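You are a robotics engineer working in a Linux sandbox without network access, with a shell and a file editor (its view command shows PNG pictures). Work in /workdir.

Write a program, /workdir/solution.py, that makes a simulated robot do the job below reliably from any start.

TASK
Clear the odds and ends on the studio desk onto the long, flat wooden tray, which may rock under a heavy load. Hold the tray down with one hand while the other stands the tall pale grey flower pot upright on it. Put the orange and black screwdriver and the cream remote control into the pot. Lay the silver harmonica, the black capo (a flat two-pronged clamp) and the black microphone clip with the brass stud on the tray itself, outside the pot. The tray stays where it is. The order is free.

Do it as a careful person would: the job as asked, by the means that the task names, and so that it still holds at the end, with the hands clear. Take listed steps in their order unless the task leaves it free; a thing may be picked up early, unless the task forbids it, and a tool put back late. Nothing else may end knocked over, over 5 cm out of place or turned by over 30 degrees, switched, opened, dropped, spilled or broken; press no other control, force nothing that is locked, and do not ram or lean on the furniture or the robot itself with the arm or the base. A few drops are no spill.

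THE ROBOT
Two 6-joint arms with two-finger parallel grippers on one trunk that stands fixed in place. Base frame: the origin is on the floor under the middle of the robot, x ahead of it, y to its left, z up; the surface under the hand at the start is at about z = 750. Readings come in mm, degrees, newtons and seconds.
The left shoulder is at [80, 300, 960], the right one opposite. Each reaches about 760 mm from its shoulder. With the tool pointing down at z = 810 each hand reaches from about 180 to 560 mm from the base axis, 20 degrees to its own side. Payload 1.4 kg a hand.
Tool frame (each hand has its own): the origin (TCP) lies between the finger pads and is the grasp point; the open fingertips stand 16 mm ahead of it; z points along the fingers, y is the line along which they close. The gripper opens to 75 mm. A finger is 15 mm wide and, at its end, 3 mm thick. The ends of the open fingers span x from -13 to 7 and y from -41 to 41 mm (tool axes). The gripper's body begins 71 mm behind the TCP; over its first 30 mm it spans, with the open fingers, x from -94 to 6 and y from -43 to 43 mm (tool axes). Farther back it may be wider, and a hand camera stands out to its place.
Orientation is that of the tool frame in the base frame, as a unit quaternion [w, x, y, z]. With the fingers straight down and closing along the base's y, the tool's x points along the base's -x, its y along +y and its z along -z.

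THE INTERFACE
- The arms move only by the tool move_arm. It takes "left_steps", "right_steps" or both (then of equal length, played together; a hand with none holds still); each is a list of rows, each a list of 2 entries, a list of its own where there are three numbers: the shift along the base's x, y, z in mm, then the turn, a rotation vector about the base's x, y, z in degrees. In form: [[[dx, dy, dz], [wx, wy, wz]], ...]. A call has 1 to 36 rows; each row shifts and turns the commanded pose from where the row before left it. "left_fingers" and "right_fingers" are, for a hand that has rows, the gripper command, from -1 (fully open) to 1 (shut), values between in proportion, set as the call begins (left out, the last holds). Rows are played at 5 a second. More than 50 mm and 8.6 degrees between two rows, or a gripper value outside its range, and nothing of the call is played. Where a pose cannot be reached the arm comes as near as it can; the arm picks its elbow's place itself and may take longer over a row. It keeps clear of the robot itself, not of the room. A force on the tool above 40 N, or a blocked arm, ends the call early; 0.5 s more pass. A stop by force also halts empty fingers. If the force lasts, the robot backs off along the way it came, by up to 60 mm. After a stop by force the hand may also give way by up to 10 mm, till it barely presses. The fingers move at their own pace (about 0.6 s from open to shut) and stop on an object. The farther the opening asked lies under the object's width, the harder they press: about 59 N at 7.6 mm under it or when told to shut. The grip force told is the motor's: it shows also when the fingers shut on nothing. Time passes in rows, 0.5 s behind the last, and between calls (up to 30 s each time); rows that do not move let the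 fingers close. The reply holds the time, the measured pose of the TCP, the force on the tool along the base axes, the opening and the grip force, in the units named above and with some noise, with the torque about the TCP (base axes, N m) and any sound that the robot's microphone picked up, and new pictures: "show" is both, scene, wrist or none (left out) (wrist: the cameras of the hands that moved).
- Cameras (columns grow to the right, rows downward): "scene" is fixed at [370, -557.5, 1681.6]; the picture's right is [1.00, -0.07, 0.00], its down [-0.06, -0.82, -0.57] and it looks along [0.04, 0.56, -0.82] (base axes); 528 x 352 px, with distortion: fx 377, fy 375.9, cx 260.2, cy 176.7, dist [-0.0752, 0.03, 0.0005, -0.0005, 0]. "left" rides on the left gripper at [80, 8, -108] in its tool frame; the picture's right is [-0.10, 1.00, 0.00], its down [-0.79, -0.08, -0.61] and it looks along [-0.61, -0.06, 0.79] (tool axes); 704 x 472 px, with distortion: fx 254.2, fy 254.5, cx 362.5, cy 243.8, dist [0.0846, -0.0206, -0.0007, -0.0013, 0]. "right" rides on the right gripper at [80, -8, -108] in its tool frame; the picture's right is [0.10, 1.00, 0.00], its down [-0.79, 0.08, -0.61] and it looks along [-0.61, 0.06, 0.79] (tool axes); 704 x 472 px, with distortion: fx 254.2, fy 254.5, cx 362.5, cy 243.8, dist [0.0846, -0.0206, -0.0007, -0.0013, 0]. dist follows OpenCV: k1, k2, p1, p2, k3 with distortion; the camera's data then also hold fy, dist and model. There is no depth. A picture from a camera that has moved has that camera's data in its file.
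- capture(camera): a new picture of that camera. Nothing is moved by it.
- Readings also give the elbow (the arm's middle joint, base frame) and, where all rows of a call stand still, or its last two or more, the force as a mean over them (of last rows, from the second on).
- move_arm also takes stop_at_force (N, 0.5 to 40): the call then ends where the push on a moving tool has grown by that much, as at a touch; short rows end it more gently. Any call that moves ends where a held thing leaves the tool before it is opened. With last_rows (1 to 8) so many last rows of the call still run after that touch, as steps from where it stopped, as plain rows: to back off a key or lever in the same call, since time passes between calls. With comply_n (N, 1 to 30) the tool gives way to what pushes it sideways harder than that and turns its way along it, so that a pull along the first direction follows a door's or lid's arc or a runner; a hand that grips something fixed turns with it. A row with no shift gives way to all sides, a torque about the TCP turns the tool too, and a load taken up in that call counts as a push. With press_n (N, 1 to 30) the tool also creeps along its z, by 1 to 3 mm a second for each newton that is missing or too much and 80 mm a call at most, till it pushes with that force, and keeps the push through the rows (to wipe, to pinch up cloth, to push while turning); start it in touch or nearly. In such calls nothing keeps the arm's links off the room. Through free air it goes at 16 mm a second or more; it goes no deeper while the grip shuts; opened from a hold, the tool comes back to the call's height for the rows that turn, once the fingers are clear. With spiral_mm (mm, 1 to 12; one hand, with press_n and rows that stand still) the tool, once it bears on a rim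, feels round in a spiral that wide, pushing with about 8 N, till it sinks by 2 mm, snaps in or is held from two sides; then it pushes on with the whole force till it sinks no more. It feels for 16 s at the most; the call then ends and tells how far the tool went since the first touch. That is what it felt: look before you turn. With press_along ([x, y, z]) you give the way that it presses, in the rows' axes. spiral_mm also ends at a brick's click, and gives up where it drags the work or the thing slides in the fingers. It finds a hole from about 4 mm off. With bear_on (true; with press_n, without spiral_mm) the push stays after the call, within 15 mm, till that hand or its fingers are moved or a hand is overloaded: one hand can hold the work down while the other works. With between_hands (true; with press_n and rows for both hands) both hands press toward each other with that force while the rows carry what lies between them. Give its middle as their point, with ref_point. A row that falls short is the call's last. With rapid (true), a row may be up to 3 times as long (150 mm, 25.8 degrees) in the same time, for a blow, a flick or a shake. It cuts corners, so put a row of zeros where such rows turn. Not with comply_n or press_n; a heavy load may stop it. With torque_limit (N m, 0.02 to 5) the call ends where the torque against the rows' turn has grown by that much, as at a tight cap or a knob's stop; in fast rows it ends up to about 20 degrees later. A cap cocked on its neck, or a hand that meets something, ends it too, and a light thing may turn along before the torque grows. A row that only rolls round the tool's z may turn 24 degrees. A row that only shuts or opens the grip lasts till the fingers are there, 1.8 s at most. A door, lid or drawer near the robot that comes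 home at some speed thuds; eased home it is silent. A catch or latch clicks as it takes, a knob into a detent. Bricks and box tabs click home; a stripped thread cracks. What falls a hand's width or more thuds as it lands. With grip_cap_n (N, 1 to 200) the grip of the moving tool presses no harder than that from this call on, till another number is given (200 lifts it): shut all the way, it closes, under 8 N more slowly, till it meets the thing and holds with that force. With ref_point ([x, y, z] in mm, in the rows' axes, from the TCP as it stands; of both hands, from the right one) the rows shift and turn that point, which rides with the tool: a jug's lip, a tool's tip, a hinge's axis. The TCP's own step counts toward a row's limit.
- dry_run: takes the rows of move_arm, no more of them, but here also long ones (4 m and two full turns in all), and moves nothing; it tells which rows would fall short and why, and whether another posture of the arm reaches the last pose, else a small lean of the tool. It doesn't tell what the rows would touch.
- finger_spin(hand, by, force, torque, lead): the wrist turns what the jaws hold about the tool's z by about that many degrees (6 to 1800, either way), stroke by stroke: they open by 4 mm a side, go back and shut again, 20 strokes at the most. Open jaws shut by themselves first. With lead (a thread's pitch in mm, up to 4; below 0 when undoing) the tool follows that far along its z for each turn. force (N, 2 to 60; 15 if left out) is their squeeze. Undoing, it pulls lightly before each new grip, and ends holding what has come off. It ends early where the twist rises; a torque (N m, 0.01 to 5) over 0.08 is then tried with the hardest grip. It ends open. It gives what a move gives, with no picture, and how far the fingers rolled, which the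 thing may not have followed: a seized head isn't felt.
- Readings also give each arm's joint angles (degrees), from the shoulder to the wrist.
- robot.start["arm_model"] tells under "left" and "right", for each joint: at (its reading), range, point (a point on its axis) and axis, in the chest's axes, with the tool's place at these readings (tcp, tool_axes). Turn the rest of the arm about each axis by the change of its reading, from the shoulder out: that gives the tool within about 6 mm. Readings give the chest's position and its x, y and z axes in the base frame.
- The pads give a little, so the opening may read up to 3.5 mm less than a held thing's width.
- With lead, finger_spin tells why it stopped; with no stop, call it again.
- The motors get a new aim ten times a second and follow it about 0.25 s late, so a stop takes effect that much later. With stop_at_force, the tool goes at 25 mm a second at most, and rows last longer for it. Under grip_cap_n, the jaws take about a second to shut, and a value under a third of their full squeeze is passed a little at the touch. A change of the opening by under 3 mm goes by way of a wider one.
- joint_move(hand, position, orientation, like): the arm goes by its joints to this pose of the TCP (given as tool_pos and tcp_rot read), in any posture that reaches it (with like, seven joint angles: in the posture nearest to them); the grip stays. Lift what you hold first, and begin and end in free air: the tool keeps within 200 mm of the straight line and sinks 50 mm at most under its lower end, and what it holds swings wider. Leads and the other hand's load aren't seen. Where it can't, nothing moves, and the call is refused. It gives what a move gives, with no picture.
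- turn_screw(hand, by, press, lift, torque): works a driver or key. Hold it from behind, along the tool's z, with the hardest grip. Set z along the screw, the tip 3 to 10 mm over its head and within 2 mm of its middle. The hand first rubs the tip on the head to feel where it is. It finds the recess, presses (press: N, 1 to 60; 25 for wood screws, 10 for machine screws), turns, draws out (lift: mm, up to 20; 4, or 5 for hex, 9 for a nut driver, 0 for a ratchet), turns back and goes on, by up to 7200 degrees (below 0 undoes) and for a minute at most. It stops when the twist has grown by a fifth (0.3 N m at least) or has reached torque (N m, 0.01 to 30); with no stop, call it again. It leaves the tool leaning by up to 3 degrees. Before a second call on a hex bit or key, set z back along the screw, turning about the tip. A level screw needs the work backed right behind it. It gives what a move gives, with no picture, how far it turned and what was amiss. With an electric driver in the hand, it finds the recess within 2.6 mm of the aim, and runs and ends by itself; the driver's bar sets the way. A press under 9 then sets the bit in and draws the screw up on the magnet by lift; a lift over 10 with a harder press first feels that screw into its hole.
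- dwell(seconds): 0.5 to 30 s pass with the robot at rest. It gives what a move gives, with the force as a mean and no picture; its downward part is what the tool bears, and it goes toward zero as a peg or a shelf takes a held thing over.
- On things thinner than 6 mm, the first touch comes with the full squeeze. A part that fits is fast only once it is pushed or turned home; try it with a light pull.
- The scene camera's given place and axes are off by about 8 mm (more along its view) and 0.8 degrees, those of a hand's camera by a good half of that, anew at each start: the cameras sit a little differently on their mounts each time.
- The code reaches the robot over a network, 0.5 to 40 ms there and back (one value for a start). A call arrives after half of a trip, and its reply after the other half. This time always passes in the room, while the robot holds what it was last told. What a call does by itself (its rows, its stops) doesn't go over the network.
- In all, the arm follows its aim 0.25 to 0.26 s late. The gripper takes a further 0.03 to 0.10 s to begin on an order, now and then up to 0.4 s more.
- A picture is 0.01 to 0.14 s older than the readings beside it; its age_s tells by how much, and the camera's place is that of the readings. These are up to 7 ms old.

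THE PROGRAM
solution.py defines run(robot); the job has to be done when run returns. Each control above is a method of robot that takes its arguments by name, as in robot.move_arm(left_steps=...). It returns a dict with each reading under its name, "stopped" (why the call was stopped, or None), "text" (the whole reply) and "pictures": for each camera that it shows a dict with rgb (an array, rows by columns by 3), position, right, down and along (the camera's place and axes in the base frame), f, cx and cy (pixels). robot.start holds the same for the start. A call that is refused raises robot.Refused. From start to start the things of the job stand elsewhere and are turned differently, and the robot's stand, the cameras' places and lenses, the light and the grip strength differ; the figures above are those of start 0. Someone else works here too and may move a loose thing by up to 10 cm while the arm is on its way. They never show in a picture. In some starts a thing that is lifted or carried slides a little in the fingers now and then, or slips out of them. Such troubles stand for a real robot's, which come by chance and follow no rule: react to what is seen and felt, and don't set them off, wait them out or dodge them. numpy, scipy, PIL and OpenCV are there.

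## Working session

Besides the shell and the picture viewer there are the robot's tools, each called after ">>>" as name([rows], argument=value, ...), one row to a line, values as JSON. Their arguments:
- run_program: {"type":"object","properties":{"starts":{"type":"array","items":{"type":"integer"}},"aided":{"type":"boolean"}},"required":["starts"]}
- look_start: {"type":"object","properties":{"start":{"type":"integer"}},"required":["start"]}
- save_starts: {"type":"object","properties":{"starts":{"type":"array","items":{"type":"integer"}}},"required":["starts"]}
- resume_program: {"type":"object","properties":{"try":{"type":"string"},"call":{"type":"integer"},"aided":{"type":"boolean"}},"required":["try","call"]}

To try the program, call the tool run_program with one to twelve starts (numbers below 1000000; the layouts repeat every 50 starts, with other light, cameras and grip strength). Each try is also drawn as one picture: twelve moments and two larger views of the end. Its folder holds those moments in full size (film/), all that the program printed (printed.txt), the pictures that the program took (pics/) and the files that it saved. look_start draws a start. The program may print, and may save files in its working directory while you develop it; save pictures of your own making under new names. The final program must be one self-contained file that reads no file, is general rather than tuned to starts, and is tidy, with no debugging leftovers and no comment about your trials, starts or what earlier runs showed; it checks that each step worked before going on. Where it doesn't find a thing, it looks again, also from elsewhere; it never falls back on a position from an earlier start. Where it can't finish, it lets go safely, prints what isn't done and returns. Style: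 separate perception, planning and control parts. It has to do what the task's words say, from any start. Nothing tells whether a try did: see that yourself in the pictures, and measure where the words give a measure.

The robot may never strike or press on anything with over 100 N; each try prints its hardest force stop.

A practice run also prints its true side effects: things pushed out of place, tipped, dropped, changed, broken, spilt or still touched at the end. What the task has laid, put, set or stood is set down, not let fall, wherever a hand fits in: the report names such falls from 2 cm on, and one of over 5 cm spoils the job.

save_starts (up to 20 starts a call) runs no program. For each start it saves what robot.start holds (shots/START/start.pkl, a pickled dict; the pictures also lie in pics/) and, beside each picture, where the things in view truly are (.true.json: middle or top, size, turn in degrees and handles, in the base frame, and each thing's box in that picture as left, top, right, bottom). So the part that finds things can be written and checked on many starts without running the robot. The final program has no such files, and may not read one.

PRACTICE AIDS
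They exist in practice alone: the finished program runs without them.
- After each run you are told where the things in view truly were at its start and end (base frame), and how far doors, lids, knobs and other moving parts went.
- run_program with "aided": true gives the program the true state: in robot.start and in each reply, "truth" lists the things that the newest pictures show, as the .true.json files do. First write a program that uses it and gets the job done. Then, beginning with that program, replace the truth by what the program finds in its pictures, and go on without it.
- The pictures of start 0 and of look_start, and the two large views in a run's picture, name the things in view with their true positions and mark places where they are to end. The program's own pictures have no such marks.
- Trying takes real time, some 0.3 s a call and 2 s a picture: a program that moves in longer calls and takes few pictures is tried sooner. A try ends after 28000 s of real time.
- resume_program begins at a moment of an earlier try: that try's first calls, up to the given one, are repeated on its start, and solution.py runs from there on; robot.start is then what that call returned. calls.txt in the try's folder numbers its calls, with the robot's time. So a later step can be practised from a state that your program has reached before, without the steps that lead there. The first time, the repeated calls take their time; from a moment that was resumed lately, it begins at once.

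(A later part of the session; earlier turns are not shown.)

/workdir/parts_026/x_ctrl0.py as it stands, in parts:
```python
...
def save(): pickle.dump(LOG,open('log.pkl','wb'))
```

```bash
cd /workdir; cat parts/g_task.py
```

```text
# =============================================================================
# The job
# =============================================================================

# Tool readings (place, yaw, lean) high above the desk from which the hand cameras see all of it.
SURVEY = {"left": [([370, 130, 950], -20, 0), ([460, 60, 990], -32, 22), ([500, 240, 940], -8, 14)],
          "right": [([370, -130, 950], 20, 0), ([460, -80, 990], 30, 22), ([470, -270, 990], 4, 22)]}
SURVEY_SHIFTS = ([0, 0, 0], [-25, 0, 10], [-10, 20, -15])  # for the first survey, and for those that repeat it
HOLDING_FORCE = 8.0
MAX_ATTEMPTS = 16  # at finding or moving each thing
ORANGE_SHARE, EDGE_SHARE = 0.005, 0.035  # what the screwdriver and the remote add to a look into the pot, at the least


class Job:
    def __init__(self, robot):
        self.arms = {side: Arm(robot, side) for side in SIGN}
        self.attempts, self.tried = dict.fromkeys(ONTO_TRAY + INTO_POT, 0), {name: [] for name in ONTO_TRAY + INTO_POT}
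        self.laid, self.in_pot, self.pot_edges = set(), set(), None
        self.start, self.desk, self.layout = robot.start, None, LAYOUTS[0]
        self.holder, self.engaged = None, {}  # the arm that holds the tray; the grasp of each arm that is at a thing

    # ---- getting about

    def obstacles(self, arm):
        return Obstacles(self.desk, arm.side, self.arms[OTHER[arm.side]].pose)

    def travel(self, arm, goal, opening=None, **options):
        held, obstacles = arm.held, self.obstacles(arm)
        for stops in ([arm.pose, goal], [arm.pose, PARKED[arm.side], goal]):
            legs = [route(obstacles, a, b, max(arm.width, opening or 0), held and held.load, urgent=True)
                    for a, b in zip(stops, stops[1:])]
            if all(leg is not None for leg in legs):
                break
        else:
            raise Setback("there is no free way for the " + arm.side + " arm")
        way = np.concatenate([leg[1:] for leg in legs])
        speed = FAST if held is None else SLOW if held.thing.name == "pot" else STEADY
        arm.move(way, speed, opening=opening, **options)

    def park(self, arm):
        if arm is not self.holder and np.linalg.norm(twist_between(arm.pose, PARKED[arm.side])) > 25:
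            self.travel(arm, PARKED[arm.side])

    def withdraw(self, arm):
        arm.rise(HOVER, self.obstacles(arm))
        self.engaged.pop(arm, None)

    # ---- looking

    def survey(self, shift):
        """Looks over the whole desk with both hands."""
        views = [View(self.start, side) for side in SIGN]
        for side, arm in self.arms.items():
            for place, yaw, lean in SURVEY[side]:
                way = straight_line(arm.reading, pose(np.add(place, shift), tool_axes(yaw, lean)), 60)[1:]
                arm.follow(inverse_kinematics(side, way), [FAST] * len(way), show="wrist")
                views.append(View(arm.reply, side))
        self.desk = Desk(views)
        if not self.desk.is_recognised():
            raise Setback("the tray and the desk were not recognised")
        for arm in self.arms.values():
            arm.calibration = self.desk.calibration

    def sight(self, arm):
        """Takes in the picture of the arm's last move."""
        view = View(arm.reply, arm.side)
        self.desk.calibration.add(view)
        return self.desk.sight(view)

    def confirm(self, name, sight, doubt=DOUBT):
        return self.desk.accept(self.desk.match(name, [sight]), doubt)

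    def check_place(self, name, sight):
        if sight:
            if not self.confirm(name, sight):
                raise Setback("the " + name + " is no longer where it was")
            self.desk.note_clutter(sight)

    def look_at(self, point, radius, distance, attempt, steepness=4):
        """A picture of the place round a point by the nearest hand that can take one, or None."""
        for side in sorted(SIGN, key=lambda side: -SIGN[side] * point[1]):
            arm = self.arms[side]
            goal = look_pose(Obstacles(self.desk, side), arm.pose, point, radius, distance, steepness, attempt)
            if goal is not None:
                self.park(self.arms[OTHER[side]])
                self.travel(arm, goal, OPEN, show="wrist")
                return self.sight(arm)
        return None

    def look_into_pot(self, expected=None):
        """Checks the pot's place from straight above, and notes what has come into it."""
        for attempt in range(2):
            sight = self.look_at(self.desk.things["pot"].pose[:3, 3] + POT_HEIGHT * UP, POT_RADIUS, 185, attempt, 25)
            if sight and self.confirm("pot", sight, DOUBT * (2 if expected else 1)):
                orange, edges = pot_contents(sight, self.desk.things["pot"])
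                if orange > ORANGE_SHARE and "screwdriver" not in self.in_pot:
                    self.note_in_pot("screwdriver")
                elif expected == "remote" and edges > (self.pot_edges or 0) + EDGE_SHARE:
                    self.note_in_pot("remote")
                if expected is None or expected in self.in_pot:
                    self.pot_edges = edges
                    return

    def look_over_tray(self):
        """Checks that what has been laid beside the pot still lies there; one picture may do for several things."""
        sight = None
        for name in [name for name in ONTO_TRAY if name != "pot" and self.is_done(name)]:
            if not (sight and self.desk.verify(name, sight)):
                sight = self.look_at(self.desk.things[name].pose[:3, 3], 70, 220, 0, 10)
                if sight:
                    self.desk.verify(name, sight)

    def note_in_pot(self, name):
        self.in_pot.add(name)
        self.desk.things.pop(name, None)
        self.desk.lost.discard(name)

    def seek(self, name):
        """Looks over the desk for a lost thing, beginning at its likeliest place."""
        desk, best = self.desk, None
        first = desk.things[name].place[:2]
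        spots = [np.array([desk.front + x, desk.tray[1] + y]) for x in (80, 240) for y in (-360, -180, 0, 160, 320)]
        height, radius, distance = (DESK + POT_HEIGHT, 120, 220) if name == "pot" else (DESK, 110, 260)
        for count, spot in enumerate([first, first] + sorted(spots, key=lambda spot: np.linalg.norm(spot - first))):
            sight = self.look_at(np.r_[spot, height], radius, distance, self.attempts[name] + (count == 1))
            if sight:
                best = max(filter(None, [best, desk.match(name, [sight])]), key=lambda thing: thing.quality)
                if desk.accept(best):
                    return
        if not (best and desk.accept(best, DOUBT)):
            self.attempts[name] += 5
            raise Setback("the " + name + " is nowhere to be seen")

    # ---- handling

    def approach(self, name):
        """Brings a hand over a thing; gives the arm, the grasp as seen from there and the way down to its place."""
        for count in range(4):
            grasp, way = plan_transfer(self.desk, name, self.layout, self.tried[name]) or (None, None)
            if count == 0 and name != "pot" and (grasp is None or grasp.score < 0):  # gaps show best from above
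                point = self.desk.things[name].pose[:3, 3]
                self.check_place(name, self.look_at(point, 70, 190, self.attempts[name], 20))
                continue
            if grasp is None:
                raise Setback("no hand can take the " + name + " to its place")
            arm, other = self.arms[grasp.side], self.arms[OTHER[grasp.side]]
            if name != "pot":
                self.park(other)
            elif self.holder is not other:
                self.release_tray()
                self.park(arm)
                self.hold_tray(other)
            self.travel(arm, shifted(grasp.pose, HOVER * UP), max(grasp.opening, 50), show="wrist")
            self.tried[name].append(grasp)
            needed = min(0.7, grasp.room(self.obstacles(arm)) - 0.1 * (count + 1))
            self.check_place(name, self.sight(arm))
            grasp, obstacles = grasp.following(self.desk.things[name]), self.obstacles(arm)
            if grasp and obstacles.reach(grasp.pose[None]) > -1 and grasp.room(obstacles) > needed:
                return arm, grasp, way
        raise Setback("the " + name + " does not keep still")

    def pick_up(self, arm, grasp):
        name = grasp.thing.name
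        self.engaged[arm] = grasp
        self.laid.discard(name)
        arm.line(shifted(grasp.pose, 38 * UP), SLOW, opening=grasp.opening)
        if name == "pot":
            arm.line(grasp.pose, SLOW, touching=True)
            above = arm.pose[2, 3] - grasp.pose[2, 3]
        else:
            above = arm.touch_down(grasp.pose)
        if above > 9:
            raise Setback("the fingers met something on the way down to the " + name)
        arm.grip(grasp)
        del self.desk.things[name]
        arm.rise(LIFT, self.obstacles(arm))
        arm.check_hold()

    def hold_tray(self, arm):
        goal = holding_pose(Obstacles(self.desk, arm.side), self.layout)
        if goal is None:
            raise Setback("there is no room to hold the tray")
        self.travel(arm, shifted(goal, HOVER * UP), 0)
        self.holder = arm
        if abs(arm.touch_down(goal)) > 9:
            raise Setback("the holding hand is not on the tray")
        arm.bear_down(HOLDING_FORCE)

    def release_tray(self):
        if self.holder is not None:
            self.holder.lift_off(self.obstacles(self.holder))
            self.holder = None

    def set_down(self, arm, goal, ground):
        """Lowers the held thing until the surface bears it, and lets go."""
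        grasp = arm.held
        above = arm.touch_down(goal, limit=32)
        arm.check_hold()
        if above > 22:
            raise Setback("the " + grasp.thing.name + " is caught on something")
        self.desk.things[grasp.thing.name] = grasp.released_at(arm.pose, ground)
        arm.relax()
        arm.let_go(min(grasp.opening, grasp.width + (36 if grasp.thing.name == "pot" else 22)))
        self.withdraw(arm)

    def lower_into_pot(self, arm, way):
        """Goes down in stages, since the thing may come to stand on what is in the pot already."""
        grasp, pot = arm.held, self.desk.things["pot"]
        for stage in np.array_split(way, max(2, len(way) // 3)):
            arm.move(stage, SLOW, touching=True)
            if arm.is_blocked(stage[-1]):
                arm.follow([arm.q], [2 * CREEP], touching=True)
                break
        arm.check_hold()
        if apply(arm.pose, grasp.load)[:, 2].min() > pot.ground + POT_HEIGHT - 45:
            raise Setback("the " + grasp.thing.name + " is caught on the pot's rim")
        self.lose(grasp, arm)
        arm.let_go(grasp.width + 16)
        self.withdraw(arm)

    def lose(self, grasp, arm):
        """A thing that has left the hand is lost until a picture shows it."""
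        thing = grasp.released_at(arm.pose, DESK)
        self.desk.things[thing.name] = thing.at(thing.place, ground_under(self.desk.tray, thing.place))
        self.desk.lost.add(thing.name)

    def transfer(self, name):
        arm, grasp, way = self.approach(name)
        self.pick_up(arm, grasp)
        self.travel(arm, way[0])
        arm.check_hold()
        if name in INTO_POT:
            try:
                self.lower_into_pot(arm, way)
            finally:
                if arm.holds():
                    arm.line(way[0], SLOW)
            return self.look_into_pot(name)
        self.set_down(arm, way[-1], BOARD)
        self.laid.add(name)
        if name == "pot":
            self.release_tray()
            self.look_into_pot()
        else:
            arm.send([STILL] * 2, opening=max(arm.width, 56), show="wrist")
            self.confirm(name, self.sight(arm))
            if any(self.desk.things[name].overlaps(other) for other in self.desk.found(name) if other.name != "pot"):
                self.laid.discard(name)

    def free_hand(self, arm, grasp, anywhere):
        """Puts what is still held back, or else down where it is, and lifts the hand clear."""
        name = grasp.thing.name
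        if arm.holds() and not anywhere:
            arm.rise(LIFT, self.obstacles(arm))
            self.travel(arm, shifted(grasp.pose, LIFT * UP))
            self.set_down(arm, grasp.pose, grasp.thing.ground)
        else:
            if arm.holds():
                arm.sink()
            if name not in self.desk.things:
                self.lose(grasp, arm)
            arm.relax()
            arm.let_go(grasp.opening if name == "pot" else max(arm.width + 12, 30))
            self.withdraw(arm)
        self.desk.lost.add(name)

    def recover(self):
        """Frees the hands after a setback."""
        for arm, grasp in list(self.engaged.items()):
            any(self.try_to(self.free_hand, arm, grasp, attempt > 1) for attempt in range(5))
        any(self.try_to(self.release_tray) for _ in range(3))

    # ---- the whole

    @staticmethod
    def try_to(step, *arguments):
        try:
            step(*arguments)
        except Setback as setback:
            print("Setback:", setback)
            return False
        return True

    def is_done(self, name):
        if name in INTO_POT:
            return name in self.in_pot
        if name not in self.laid or name in self.desk.lost:
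            return False
        return on_tray(self.desk.tray, self.desk.things[name].place, 45 if name == "pot" else 20)

    def pending(self):
        names = [name for name, count in self.attempts.items() if not self.is_done(name) and count < MAX_ATTEMPTS]
        return names if self.is_done("pot") or "pot" in names else []

    def next_thing(self, names):
        """What is lost comes first, the pot before all; then what goes on the tray, in an order that leaves room."""
        lost = [name for name in SHAPES if name in names and name in self.desk.lost]
        for_tray = [name for name in names if name in ONTO_TRAY]
        if lost or not for_tray:
            return (lost or names)[0]
        laid = [name for name in ONTO_TRAY if name != "pot" and self.is_done(name) and self.attempts[name] < 4]
        order, self.layout = schedule(self.desk, for_tray, laid, self.layout)
        return (order or for_tray)[0]

    def advance(self, name):
        if name not in self.desk.lost:
            return self.transfer(name)
        if name in INTO_POT and self.is_done("pot"):
            self.look_into_pot(name)
        if name in self.desk.lost:
            self.seek(name)

    def clear_up(self):
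        while names := self.pending():
            name = self.next_thing(names)
            if not self.try_to(self.advance, name):
                self.recover()
                self.desk.lost |= {name} & set(self.desk.things)
            self.attempts[name] += 1

    def work(self):
        if any(self.try_to(self.survey, shift) for shift in SURVEY_SHIFTS):
            self.clear_up()
            self.try_to(self.look_over_tray)
            self.clear_up()
            for arm in self.arms.values():
                self.try_to(self.park, arm)


def run(robot):
    job = Job(robot)
    job.work()
    undone = [name for name in ONTO_TRAY + INTO_POT if not job.is_done(name)]
    print("Not done: " + ", ".join(undone) if undone else "All is done.")
```

```bash
cd /workdir; cat dev/potlooks.py; grep -n "def pot_contents" -A32 parts/c_things.py; python - <<'E'
from PIL import Image
ims=[('027_start131','089'),('027_start131','090'),('027_start131','105'),('027_start131','130'),('027_start131','131'),('027_start131','132')]
W=Image.new('RGB',(704*3//1,472*2))
for i,(r,n) in enumerate(ims):
    W.paste(Image.open(f'runs/{r}/pics/{n}_right.png'),((i%3)*704,(i//3)*472))
W.resize((1584,708)).save('pics/l131.png')
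E
```

```text
import sys, glob, cv2, numpy as np
tiles = []
for run in sys.argv[1:]:
    pics = [p for p in sorted(glob.glob(f'/workdir/runs/{run}/pics/*.png')) if 'scene' not in p]
    right = [p for p in pics if 'right' in p]
    im = cv2.imread(right[-1])[0:330, 190:540].copy()
    cv2.putText(im, run, (5, 320), cv2.FONT_HERSHEY_SIMPLEX, 0.6, (0, 255, 255), 2)
    tiles.append(im)
while len(tiles) % 4: tiles.append(np.zeros_like(tiles[0]))
cv2.imwrite('/workdir/pics/potlooks.png', np.vstack([np.hstack(tiles[i:i + 4]) for i in range(0, len(tiles), 4)]))
242:def pot_contents(sight, pot):
243-    """Measures of what lies in the pot: the share of orange in its mouth, and of edges that cross its round inside."""
244-    circle = turn(2, np.arange(0, 360, 1.5))[..., 0]
245-    levels = [(radius, POT_FLOOR) for radius in range(12, 52, 4)]
246-    levels += [(52 + height / 16, height) for height in range(14, 110, 8)]
247-    rings = np.concatenate([radius * circle + height * UP for radius, height in levels])
248-    rings = sight.project(apply(pot.pose, rings)).reshape(len(levels), -1, 2)
249-    along = np.roll(rings, 1, 1) - np.roll(rings, -1, 1)
250-    along *= 1.5 / np.linalg.norm(along, axis=-1, keepdims=True)
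251-    steps = abs(View.sample(sight.view.light, rings + along) - View.sample(sight.view.light, rings - along))
252-    mouth = np.concatenate([radius * circle + POT_HEIGHT * UP for radius in range(4, 66, 4)])
253-    mouth = sight.project(apply(pot.pose, mouth))
254-    return (View.sample(sight.looks["warm"] * sight.view.usable, mouth).mean(),
255-            (ramp(steps, 0.06, 0.12) * (View.sample(sight.view.usable, rings) > 0.9)).mean())
256-
257-
258-def plan_view(sights, looks, heights):
259-    """The looks as seen from above at the given heights; steep and near views count most."""
260-    points = PLAN + np.asarray(heights)[..., None] * UP
261-    sums, total = {look: 0 for look in looks}, 0
262-    for sight in sights:
263-        rays, pixels = sight.camera[:3, 3] - points, sight.project(points)
264-        usable = View.sample(sight.usable, pixels)
265-        weight = usable * np.clip(rays[..., 2], 0, None) ** 3 / (rays ** 2).sum(-1) ** 2.5 * 9e4
266-        total = total + weight
267-        for look in looks:
268-            sums[look] = sums[look] + weight * View.sample(sight.looks[look], pixels)
269-    return {look: ((sums[look] + 0.004) / (total + 0.01)).astype(np.float32) for look in looks}
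270-
271-
272-def candidates(sights, name, parts, tray, allowed, count):
273-    """The likeliest places of a shape, by sliding its outline over the plan view."""
274-    height = {"pot": 15, "tablet": 60}.get(name, np.vstack([corners for _, corners in parts])[:, 2].mean())
```

View /workdir/pics/l131.png

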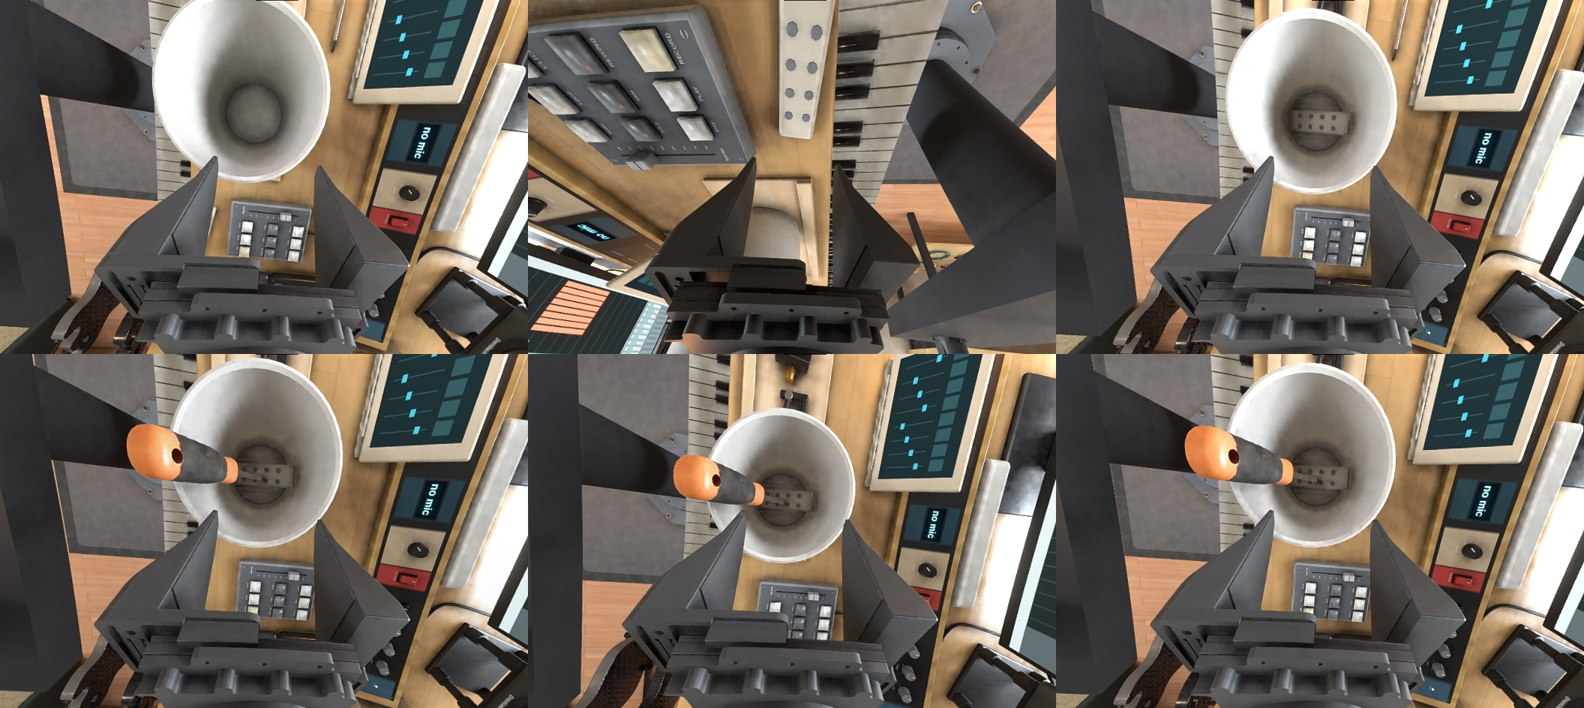

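```bash
cd /workdir; cat parts/x_log.py; sh dev/build.sh; cat dev/data.py; cat dev/brief.sh
```

```text
# ---- development only ----
import pickle, time, traceback
np.set_printoptions(precision=1, suppress=True, linewidth=200)
LOG = []
import builtins
TEXT=[]
def print(*a):
    line=' '.join(map(str,a));TEXT.append(line)
    if ECHO[0] or line.startswith(('Setback','Not done','All is')): builtins.print(line)
ECHO=[False]
def describe(T):
    R=T[:3,:3];tilt=np.degrees(np.arcsin(R[2,1]));yaw=np.degrees(np.arctan2(-R[0,1],R[1,1]));M=(turn(2,yaw)@turn(0,tilt)).T@R
    return '[%d %d %d y%d l%d t%d]'%(*T[:3,3],yaw,np.degrees(np.arctan2(M[0,2],-M[2,2])),tilt)
TAG=['']
TN={'pot':'flower pot','screwdriver':'cross screwdriver','remote':'remote control','capo':'capo','clip':'microphone clip','harmonica':'harmonica'}
class Proxy:
    def __init__(s, r): s.r=r; s.start=r.start; s.Refused=r.Refused; LOG.append(('start', r.start))
    def move_arm(s, **k):
        if EXTRA[0] and getattr(s.r,'replay',0) is not True: k['show']='wrist'
        r=s.r.move_arm(**k); r['_args']=k; LOG.append((TAG[0], r))
        snd=[l for l in r['text'].split('\n') if 'sound' in l.lower() or 'short' in l.lower()]
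        if snd or r['stopped']: print('    !!', len(LOG)-1, r['stopped'], snd)
        return r
def wrap(cls, name, after):
    f=getattr(cls,name)
    def g(self,*a,**k):
        old=TAG[0]
        if cls is Job: TAG[0]=name
        try: out=f(self,*a,**k)
        finally: TAG[0]=old
        after(self,out,*a,**k); return out
    setattr(cls,name,g)
def _f(self,out,joints,speeds,**k):
    e=twist_between(forward_kinematics(self.side,joints[-1]),self.reading)
    print('   ',len(LOG)-1,TAG[0],self.side[0],'t%.0f'%self.reply['time_s'],describe(self.pose if self.calibration else self.reading),'e',e,'w',self.width,'b',(self.bias*10).round().astype(int))
wrap(Arm,'follow',_f)
wrap(Arm,'touch_down',lambda s,o,*a,**k:print('  touch %.1f'%o))
wrap(Arm,'grip',lambda s,o,g:print('  grip',s.width,'of',g.width))
def _t(t): return '%s %s q%.2f v%d'%(t.name,t.place,t.quality,[x is t.parts for x in SHAPES[t.name]].index(True))
wrap(Desk,'match',lambda s,o,n,si:print('  find',_t(o),*(['pic',len(LOG)-1,'own',si[0].view.own_error] if len(si)==1 and si[0] is not True else [])))
_pc=pot_contents
def pot_contents(*a):
    o=_pc(*a);print('  contents %.3f %.3f'%o);return o
wrap(Job,'survey',lambda s,o,r:print('tray',s.desk.calibration.scene,s.desk.calibration.lip_side,[np.sum([v.edge_counts for v in s.desk.calibration.views if v.side==d],0) for d in SIGN]))
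wrap(Desk,'verify',lambda s,o,n,si:print('  verify',_t(s.things[n]),'LOST' if n in s.lost else ''))
for n in('approach','pick_up','hold_tray','release_tray','set_down','lower_into_pot','transfer','look_into_pot','recover','park','seek'): wrap(Job,n,lambda *a,**k:None)
_plan=plan_transfer
def plan_transfer(desk,name,*a,**k):
    t0=time.time();p=_plan(desk,name,*a,**k);g=p and p[0]
    if TAG[0]=='approach' or not p: print('plan' if TAG[0] else ' (ahead)',name,tuple(a[0]),g and '%s %.1f w%d o%d skew%d %s'%(g.side,g.score,g.width,g.opening,g.skew,describe(g.pose)),'%.1fs'%(time.time()-t0))
    return p
EXTRA=[False]
_ch=Arm.check_hold
def check_hold(self):
    if self.holds() and TAG[0] in('pick_up','transfer'):
        EXTRA[0]=True
        try: self.send([STILL])
        finally: EXTRA[0]=False
        self.reply['_hand']=(self.held.thing.name,[x is self.held.thing.parts for x in SHAPES[self.held.thing.name]].index(True),self.held.in_hand,self.pose)
    _ch(self)
_run=run
def run(robot):
    ECHO[0]=(getattr(robot,'replay',None) is True)
    try: _run(Proxy(robot))
    finally:
        if not (getattr(robot,'replay',None) is True):
            for _,r in LOG:
                r.get('pictures',{}).pop('scene',None)
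                for p in r.get('pictures',{}).values(): p.pop('rgb',None)
            open('debug.txt','w').write('\n'.join(TEXT)+'\n')
            pickle.dump(LOG,open('log.pkl','wb'))
2007 solution.py
# calibrated pictures of past tries, cached
from load import *
from logs import load_log
cv2.setNumThreads(1)
os.makedirs('/workdir/cache',exist_ok=True)
def runs(*keys): return sorted(r for r in glob.glob('/workdir/runs/0*') if os.path.exists(r+'/log.pkl') and r.split('/')[-1]>'011' and (not keys or any(k in r+'.' for k in keys)))
def name(run): return run.split('/')[-1].replace('_start','s')
def get(run,only=None):
    if '/' not in run: run=runs(run+'.')[0]
    log=load_log(run);P=[(i,t,r,s) for i,(t,r) in enumerate(log) for s in SIGN if s in r.get('pictures',{})];f='/workdir/cache/'+name(run)+'.pkl'
    if not os.path.exists(f):
        C=Calibration([View(r,s) for _,_,r,s in P[:8]]);errs=[v.error for v in C.views];scenes=[C.scene]*8
        for _,_,r,s in P[8:]:
            v=View(r,s);C.add(v);errs.append(v.error);scenes.append(C.scene);v.tint=v.light=v.usable=None
        pickle.dump(({k:v for k,v in C.__dict__.items() if k!='views'},errs,scenes),open(f,'wb'))
    d,errs,scenes=pickle.load(open(f,'rb'));C=Calibration.__new__(Calibration);C.__dict__.update(d);C.scene=scenes[0];V=[]
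    for k,((i,t,r,s),e,sc) in enumerate(zip(P,errs,scenes)):
        if only and not only(k,i,t): continue
        v=View(r,s);C.error=lambda *a:e;C.prepare(v);v.index,v.tag,v.tray,v.k=i,t,sc[:3],k;V.append(v)
    C.__dict__.pop("error",0);C.views=V[:8]
    return C,V
def warm(run): get(run,lambda *a:False)
def pmap(f,a):
    from multiprocessing import Pool
    with Pool(2,maxtasksperchild=2) as p: return p.map(f,a,1)
def draw(view,things,crop=None):
    im=np.ascontiguousarray(view.lens['rgb']).copy()
    for t in things:
        for s in t.solids:
            px=view.project(s)
            if abs(px).max()<3000: cv2.polylines(im,[cv2.convexHull((px*8).astype(np.int32))],True,(255,0,255),1,16,3)
            if t.name=='pot': cv2.polylines(im,[(px[24:]*8).astype(np.int32)],True,(255,0,0),1,16,3)
    return im
if __name__=='__main__': pmap(warm,runs())
grep -v "^    [0-9]" /workdir/runs/$1/debug.txt | sed 's/ own .*//; s/  */ /g' | awk '/^ (touch|grip|contents)/{printf "%s;",$0;next}{printf "\n%s",$0}'; echo
```

>>> run_program(starts=[131])

```text
start 131: the program ran to its end; ended at 1099 s after 316 calls; force stops 2, the hardest at 40 N; side effects: none; picture: runs/028_start131/film.png
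truly, at the start (base frame, mm): capo middle [574.0, 2.0, 756.0], turned -90.0 degrees; keyboard tray middle [450.0, 40.0, 757.0], turned -90.0 degrees; flower pot middle [620.0, -120.0, 843.0], turned -90.0 degrees; cross screwdriver middle [580.0, 150.0, 765.0], turned -90.0 degrees; remote control middle [378.0, -300.0, 755.0], turned -11.0 degrees; harmonica middle [385.0, 319.0, 760.0], turned -90.0 degrees; microphone clip middle [446.0, 306.0, 765.0], turned -95.0 degrees; play key middle [471.0, -301.0, 779.0], slid to -0.0 (shut 0.0, open 3.0); stop key middle [471.0, -273.0, 779.0], slid to -0.0 (shut 0.0, open 3.0); record key middle [471.0, -329.0, 779.0], slid to -0.0 (shut 0.0, open 3.0); fifth c mini keyboard key middle [431.0, 370.0, 767.0], turned to -0.0 degrees (shut 0.0, open 3.0); fourth b mini keyboard key middle [429.0, 388.0, 767.0], turned to -0.0 degrees (shut 0.0, open 3.0); fourth a sharp mini keyboard key middle [448.0, 397.0, 773.0], turned to -0.0 degrees (shut 0.0, open 3.0); fourth a mini keyboard key middle [426.0, 407.0, 767.0], turned to -0.0 degrees (shut 0.0, open 3.0); arm key middle [522.0, -301.0, 779.0], slid to -0.0 (shut 0.0, open 3.0); solo key middle [522.0, -273.0, 779.0], slid to -0.0 (shut 0.0, open 3.0)
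truly, at the end (base frame, mm): capo middle [455.0, 82.0, 764.0], turned -90.0 degrees; keyboard tray middle [451.0, 39.0, 757.0], turned -90.0 degrees; flower pot middle [454.0, -67.0, 851.0], turned -64.0 degrees; cross screwdriver middle [400.0, -31.0, 943.0], turned 41.0 degrees; remote control middle [455.0, -66.0, 791.0], turned -64.0 degrees; harmonica middle [461.0, 229.0, 768.0], turned 1.0 degrees; microphone clip middle [458.0, 163.0, 773.0], turned -98.0 degrees; fifth c mini keyboard key middle [431.0, 370.0, 767.0], turned to -0.0 degrees (shut 0.0, open 3.0); fourth b mini keyboard key middle [429.0, 388.0, 767.0], turned to -0.0 degrees (shut 0.0, open 3.0); fourth a mini keyboard key middle [426.0, 407.0, 767.0], turned to -0.0 degrees (shut 0.0, open 3.0); fourth a sharp mini keyboard key middle [448.0, 397.0, 773.0], turned to -0.0 degrees (shut 0.0, open 3.0); fourth g mini keyboard key middle [426.0, 425.0, 767.0], turned to -0.0 degrees (shut 0.0, open 3.0); fourth g sharp mini keyboard key middle [449.0, 415.0, 773.0], turned to -0.0 degrees (shut 0.0, open 3.0); fourth f sharp mini keyboard key middle [450.0, 433.0, 773.0], turned to -0.0 degrees (shut 0.0, open 3.0); fourth f mini keyboard key middle [431.0, 444.0, 767.0], turned to -0.0 degrees (shut 0.0, open 3.0); fourth e mini keyboard key middle [431.0, 459.0, 767.0], turned to -0.0 degrees (shut 0.0, open 3.0)
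truly, parts that move: play key slides from 0 (shut) to 3 (open) mm: -0 at the start, -0 to -0 on the way, -0 at the end; stop key slides from 0 (shut) to 3 (open) mm: -0 at the start, -0 to -0 on the way, -0 at the end; record key slides from 0 (shut) to 3 (open) mm: -0 at the start, -0 to -0 on the way, -0 at the end; fifth c mini keyboard key turns from 0 (shut) to 3 (open) degrees: -0 at the start, -0 to -0 on the way, -0 at the end; fourth b mini keyboard key turns from 0 (shut) to 3 (open) degrees: -0 at the start, -0 to -0 on the way, -0 at the end; fourth a sharp mini keyboard key turns from 0 (shut) to 3 (open) degrees: -0 at the start, -0 to -0 on the way, -0 at the end; fourth a mini keyboard key turns from 0 (shut) to 3 (open) degrees: -0 at the start, -0 to -0 on the way, -0 at the end; arm key slides from 0 (shut) to 3 (open) mm: -0 at the start, -0 to -0 on the way, -0 at the end
Setback: stopped in row 17 (right hand): the arm was blocked; the commanded pose is now the measured one
Setback: the fingers met something on the way down to the pot
Setback: the fingers met something on the way down to the pot
Setback: the pot is no longer where it was
Setback: stopped in row 2 (right hand): the force on the tool passed its limit at 40 N (the readings are from after the stop); the commanded pose is now the measured one
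Setback: the pot is no longer where it was
Setback: the pot is no longer where it was
Setback: stopped in row 2 (right hand): the force on the tool passed its limit at 40 N (the readings are from after the stop); the commanded pose is now the measured one
Setback: stopped in row 6 (right hand): the held thing left the tool; the commanded pose is now the measured one
Setback: the screwdriver is no longer where it was
Setback: the screwdriver is no longer where it was
Setback: the screwdriver is nowhere to be seen
Setback: the screwdriver is no longer where it was
Setback: the screwdriver is nowhere to be seen
Not done: screwdriver
```

```bash
cd /workdir; sh dev/brief.sh 028_start131
```

```text
 find pot [ 616. -119.5 0. ] q0.71 v0
 find screwdriver [575.5 148. 268.1] q0.74 v0
 find clip [443.3 315. -7. ] q0.70 v0
 find capo [570.5 2. -0.8] q0.87 v0
 find remote [ 375.4 -301.3 79.7] q0.86 v0
 find harmonica [383. 318.4 91.4] q0.66 v0
 find tablet [679. 87. 0.] q0.94 v0
tray [446.2 39.8 0. 344.3] -1 [array([405. , 409.8]), array([403. , 415.2])]
plan harmonica (-110, 14) left 1.5 w28 o46 skew0 [380 339 770 y-88 l17 t8] 3.7s
 find harmonica [381.6 313. 91.4] q0.71 v0 pic 8 touch -0.8; grip 27.5 of 28; touch -0.8;
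 find harmonica [ 462.3 228.7 -178.9] q0.75 v0 pic 21
plan clip (-110, 14) left 1.7 w55 o75 skew0 [441 302 767 y82 l12 t0] 0.9s
 find clip [443.1 313.5 -5.6] q0.73 v0 pic 22 touch 0.0; grip 54.5 of 55; touch 0.4;
 find clip [454.8 169.5 -8.9] q0.84 v0 pic 35
plan capo (-110, 14) left 0.6 w9 o32 skew0 [550 -17 770 y78 l-11 t-12] 1.1s
 find capo [569.7 -1.7 -0.8] q0.81 v0 pic 36 touch -1.7; grip 8.1 of 9; touch 0.8;
 find capo [449.2 81. -1.1] q0.84 v0 pic 49
plan pot (-110, 14) right 1.9 w9 o52 skew0 [586 -56 915 y25 l42 t0] 1.3s touch 0.1;
 find pot [ 618.1 -119.2 0. ] q0.77 v0 pic 54 grip 9.5 of 9;
 !! 58 stopped in row 17 (right hand): the arm was blocked; the commanded pose is now the measured one []
Setback: stopped in row 17 (right hand): the arm was blocked; the commanded pose is now the measured one touch 9.7;
 find pot [ 642.5 -102.4 0. ] q0.57 v0 pic 69
 find pot [ 564.9 -105.3 0. ] q0.44 v0 pic 70
 find pot [ 608.9 -106.1 0. ] q0.80 v0 pic 71
plan pot (-110, 14) right 1.9 w9 o52 skew0 [579 -43 915 y25 l42 t0] 1.0s
 !! 72 None ["right hand out of reach, approached as far as the arm can: row 17 (row 17: the arm would meet the robot's body; short by 18.0 mm and 6.0 degrees)"] touch -0.1;
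 find pot [ 612.4 -105.9 0. ] q0.75 v0 pic 77
Setback: the fingers met something on the way down to the pot
 find pot [663.1 -76.5 0. ] q0.56 v0 pic 86
 find pot [573.9 -97.6 0. ] q0.51 v0 pic 87
 find pot [612.4 -99.2 0. ] q0.77 v0 pic 88
plan pot (-110, 14) right 1.8 w9 o52 skew0 [583 -36 915 y25 l42 t0] 1.1s
 !! 89 None ["right hand out of reach, approached as far as the arm can: row 12 (row 12: the arm would meet the robot's body; short by 13.0 mm and 1.0 degrees)"] touch 0.1;
 find pot [615.1 -94.9 0. ] q0.78 v0 pic 94
Setback: the fingers met something on the way down to the pot
 !! 103 None ["right hand out of reach, approached as far as the arm can: row 14 (row 14: the arm can't take that pose from this posture; short by 3.0 mm and 3.0 degrees)"]
 find pot [719.6 -77.1 0. ] q0.34 v0 pic 103
 find pot [596.4 -91.5 0. ] q0.48 v0 pic 104
 find pot [617.2 -88. 0. ] q0.83 v0 pic 105
plan pot (-110, 14) right 1.9 w9 o52 skew0 [635 -154 915 y14 l42 t0] 1.1s
 !! 106 None ["right hand out of reach, approached as far as the arm can: row 16 (row 16: the arm would meet the robot's body; short by 10.0 mm and 3.0 degrees)"] touch 0.1;
 !! 111 None ["right hand out of reach, approached as far as the arm can: row 14 (row 14: the arm can't take that pose from this posture; short by 21.0 mm and 2.0 degrees)"]
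 find pot [ 733.6 -196.4 0. ] q0.32 v0 pic 111
Setback: the pot is no longer where it was
 !! 112 stopped in row 2 (right hand): the force on the tool passed its limit at 40 N (the readings are from after the stop); the commanded pose is now the measured one []
Setback: stopped in row 2 (right hand): the force on the tool passed its limit at 40 N (the readings are from after the stop); the commanded pose is now the measured one
 find pot [539.2 -68.9 0. ] q0.46 v0 pic 116
 find pot [617.4 -88.5 0. ] q0.73 v0 pic 117
plan pot (-110, 14) right 1.9 w9 o52 skew0 [635 -155 915 y14 l42 t0] 1.0s touch 0.3;
 find pot [ 742.4 -235.3 0. ] q0.34 v0 pic 123
Setback: the pot is no longer where it was
 find pot [ 614.8 -222.1 0. ] q0.37 v0 pic 127
 find pot [620.7 -88.8 0. ] q0.72 v0 pic 128
plan pot (-110, 14) right 1.9 w9 o52 skew0 [638 -155 915 y14 l42 t0] 1.1s
 !! 129 None ["right hand out of reach, approached as far as the arm can: row 12 (row 12: the arm would meet the robot's body; short by 10.0 mm and 1.0 degrees)"] touch 0.6;
 find pot [734.6 8.9 0. ] q0.36 v0 pic 134
Setback: the pot is no longer where it was
 !! 138 stopped in row 2 (right hand): the force on the tool passed its limit at 40 N (the readings are from after the stop); the commanded pose is now the measured one []
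Setback: stopped in row 2 (right hand): the force on the tool passed its limit at 40 N (the readings are from after the stop); the commanded pose is now the measured one
 find pot [ 507.6 -123.4 0. ] q0.41 v0 pic 139
 find pot [617.4 -92.4 0. ] q0.79 v0 pic 140
plan pot (-110, 14) right 1.9 w9 o52 skew0 [635 -159 915 y14 l42 t0] 1.5s touch 0.4;
 find pot [626.4 -85.4 0. ] q0.66 v0 pic 146 grip 10.5 of 9;
 !! 151 stopped in row 6 (right hand): the held thing left the tool; the commanded pose is now the measured one []
Setback: stopped in row 6 (right hand): the held thing left the tool; the commanded pose is now the measured one
 find pot [ 531.3 -121.6 0. ] q0.44 v0 pic 158
 find pot [ 620.1 -116.8 0. ] q0.78 v0 pic 159
plan pot (-110, 14) right 1.9 w9 o52 skew0 [590 -54 915 y25 l42 t0] 1.1s touch 0.3;
 find pot [ 620.3 -115.7 0. ] q0.75 v0 pic 165 grip 8.8 of 9; touch 3.9;
 find pot [449.9 -67.2 0. ] q0.70 v0 pic 179 contents 0.000 0.001;
plan remote (-110, 14) right 2.4 w34 o49 skew0 [382 -263 766 y79 l6 t0] 4.5s
 find remote [ 373.9 -301. 79.7] q0.89 v0 pic 180 touch -1.0; grip 33.2 of 34;
 find pot [449.9 -66.9 0. ] q0.72 v0 pic 193 contents 0.000 0.171;
plan screwdriver (-110, 14) left 2.8 w32 o58 skew0 [576 222 769 y88 l-24 t-4] 6.3s
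 find screwdriver [576.1 142.7 269.1] q0.79 v0 pic 195 touch -0.8; grip 32.3 of 32;
 !! 202 None ["left hand out of reach, approached as far as the arm can: row 33 (row 33: the arm can't take that pose from this posture; short by 19.0 mm and 4.0 degrees)"]
 find pot [450. -64.8 0. ] q0.65 v0 pic 208 contents 0.001 0.172;
 find pot [449.4 -67.4 0. ] q0.62 v0 pic 210 contents 0.001 0.177;
 find pot [449.9 -64.8 0. ] q0.66 v0 pic 211 contents 0.001 0.173;
 find pot [449.8 -68. 0. ] q0.62 v0 pic 212 contents 0.001 0.181;
 find screwdriver [ 723.1 -210.4 94.6] q0.34 v0 pic 213
 find screwdriver [395.9 -42.3 15.8] q0.18 v0 pic 214
 find screwdriver [ 719.4 -135. 261.3] q0.27 v0 pic 216
 find screwdriver [373.2 -61.1 14.3] q0.26 v0 pic 218
 find screwdriver [ 720. -212.9 97.4] q0.42 v0 pic 220
 find screwdriver [ 720.6 -214.7 98.4] q0.46 v0 pic 222
 find screwdriver [402.6 -46.6 15.8] q0.00 v0 pic 224
 find screwdriver [ 578.8 -400.1 174.5] q0.28 v0 pic 226
 find screwdriver [678.4 244. 156. ] q0.19 v0 pic 228
 find screwdriver [ 720.4 -214.9 95.7] q0.31 v0 pic 230
 find screwdriver [519. 493.4 98.4] q0.21 v0 pic 232
 find screwdriver [641.2 450.8 277.4] q0.38 v0 pic 233
plan screwdriver (-110, 14) None 0.5s
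 find screwdriver [ 719.2 -210.4 97.9] q0.44 v0 pic 235
Setback: the screwdriver is no longer where it was
 find pot [451.1 -65.1 0. ] q0.71 v0 pic 236 contents 0.001 0.170;
 find pot [451.1 -67.8 0. ] q0.64 v0 pic 237 contents 0.001 0.183;
 find screwdriver [ 725.2 -210.3 96. ] q0.47 v0 pic 238
 find screwdriver [ 719.4 -212. 109.4] q0.37 v0 pic 239
 find screwdriver [ 674. -111. 181.4] q0.20 v0 pic 240
 find screwdriver [ 726.9 -216.8 97.9] q0.46 v0 pic 241
 !! 243 None ['left hand out of reach, approached as far as the arm can: row 13 (row 13: joint 4 at its end (1 is at the shoulder); short by 25.0 mm and 6.0 degrees)']
 find screwdriver [ 721.2 -219.2 97.9] q0.31 v0 pic 243
 find screwdriver [ 720.6 -214.7 98.4] q0.00 v0 pic 245
 find screwdriver [ 446. -389. 98.1] q0.31 v0 pic 247
 find screwdriver [514.8 58.7 323.7] q0.07 v0 pic 249
 find screwdriver [493.3 363.9 192.3] q0.32 v0 pic 250
 find screwdriver [670. 227.5 180.3] q0.23 v0 pic 251
 find screwdriver [622.4 335.4 321.6] q0.27 v0 pic 252
 find screwdriver [702.7 494.6 301. ] q0.27 v0 pic 253
plan screwdriver (-110, 14) None 0.4s
 find screwdriver [ 718.3 -197.1 95.3] q0.37 v0 pic 255
Setback: the screwdriver is no longer where it was
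 find pot [450.4 -65.4 0. ] q0.62 v0 pic 257 contents 0.001 0.160;
 find pot [450.8 -67.8 0. ] q0.63 v0 pic 258 contents 0.001 0.175;
 find screwdriver [ 715.8 -210.7 92.9] q0.45 v0 pic 259
 find screwdriver [ 679.9 -384.6 85.4] q0.43 v0 pic 260
 find screwdriver [ 726. -210.2 96.5] q0.36 v0 pic 261
 find screwdriver [ 720.4 -209.8 96. ] q0.31 v0 pic 262
 find screwdriver [523. 308.5 269.5] q0.16 v0 pic 264
 find screwdriver [ 667. -358.6 86.7] q0.35 v0 pic 266
 find screwdriver [ 737.4 -203.3 89.1] q0.32 v0 pic 268
 find screwdriver [468.5 -8.8 15.1] q0.09 v0 pic 270
 find screwdriver [546.6 357.1 190.3] q0.39 v0 pic 271
 find screwdriver [661.5 233. 180. ] q0.21 v0 pic 272
 find screwdriver [595. 367. -1.4] q0.26 v0 pic 273
 find screwdriver [511.4 398.6 258.5] q0.16 v0 pic 274
Setback: the screwdriver is nowhere to be seen
 find pot [450.8 -65.1 0. ] q0.67 v0 pic 276 contents 0.001 0.161;
 find pot [450.6 -67.2 0. ] q0.62 v0 pic 277 contents 0.001 0.167;
 find screwdriver [ 726. -211.8 96. ] q0.36 v0 pic 278
 find screwdriver [ 718.3 -202. 98.1] q0.35 v0 pic 279
 find screwdriver [ 673. -108. 180.] q0.20 v0 pic 280
 find screwdriver [ 719.3 -211.7 94.5] q0.45 v0 pic 281
 find screwdriver [466.2 7.5 30.5] q0.08 v0 pic 283
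 find screwdriver [ 725.2 -210.3 96. ] q0.00 v0 pic 285
 find screwdriver [ 728.2 -210. 98.6] q0.49 v0 pic 287
 find screwdriver [ 723.9 -197.7 99.1] q0.32 v0 pic 289
 find screwdriver [677.2 241.1 156. ] q0.21 v0 pic 290
 find screwdriver [673.2 212.6 187.9] q0.31 v0 pic 291
 find screwdriver [454.8 366.9 187.9] q0.25 v0 pic 292
 find screwdriver [543.9 366.8 185.1] q0.22 v0 pic 293
plan screwdriver (-110, 14) None 0.6s
 find screwdriver [ 720.3 -208.2 96.5] q0.41 v0 pic 295
Setback: the screwdriver is no longer where it was
 find pot [451.1 -64.8 0. ] q0.70 v0 pic 297 contents 0.001 0.169;
 find pot [451. -68. 0.] q0.62 v0 pic 298 contents 0.001 0.175;
 find screwdriver [ 718.2 -211.5 95.3] q0.46 v0 pic 299
 find screwdriver [ 728.4 -211.5 97.6] q0.44 v0 pic 300
 find screwdriver [ 718.7 -212.2 95.5] q0.38 v0 pic 301
 find screwdriver [ 585. -394.1 174.9] q0.37 v0 pic 302
 find screwdriver [488.1 303.4 236.2] q0.16 v0 pic 304
 find screwdriver [ 728.2 -210. 98.6] q0.00 v0 pic 306
 find screwdriver [ 380.9 -481.3 353.5] q0.25 v0 pic 308
 find screwdriver [531.2 337. 274.6] q0.24 v0 pic 310
 find screwdriver [518.6 445. 97. ] q0.19 v0 pic 311
 find screwdriver [663.1 226.5 185.1] q0.25 v0 pic 312
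 find screwdriver [515.3 456.7 94.6] q0.23 v0 pic 313
 find screwdriver [704.9 498.4 305.1] q0.25 v0 pic 314
Setback: the screwdriver is nowhere to be seen
 verify harmonica [ 455.7 230. -176.9] q0.83 v0 
 verify clip [455.6 171.4 -11. ] q0.79 v0 
 verify capo [449.2 82. -0.3] q0.78 v0 
Not done: screwdriver
```

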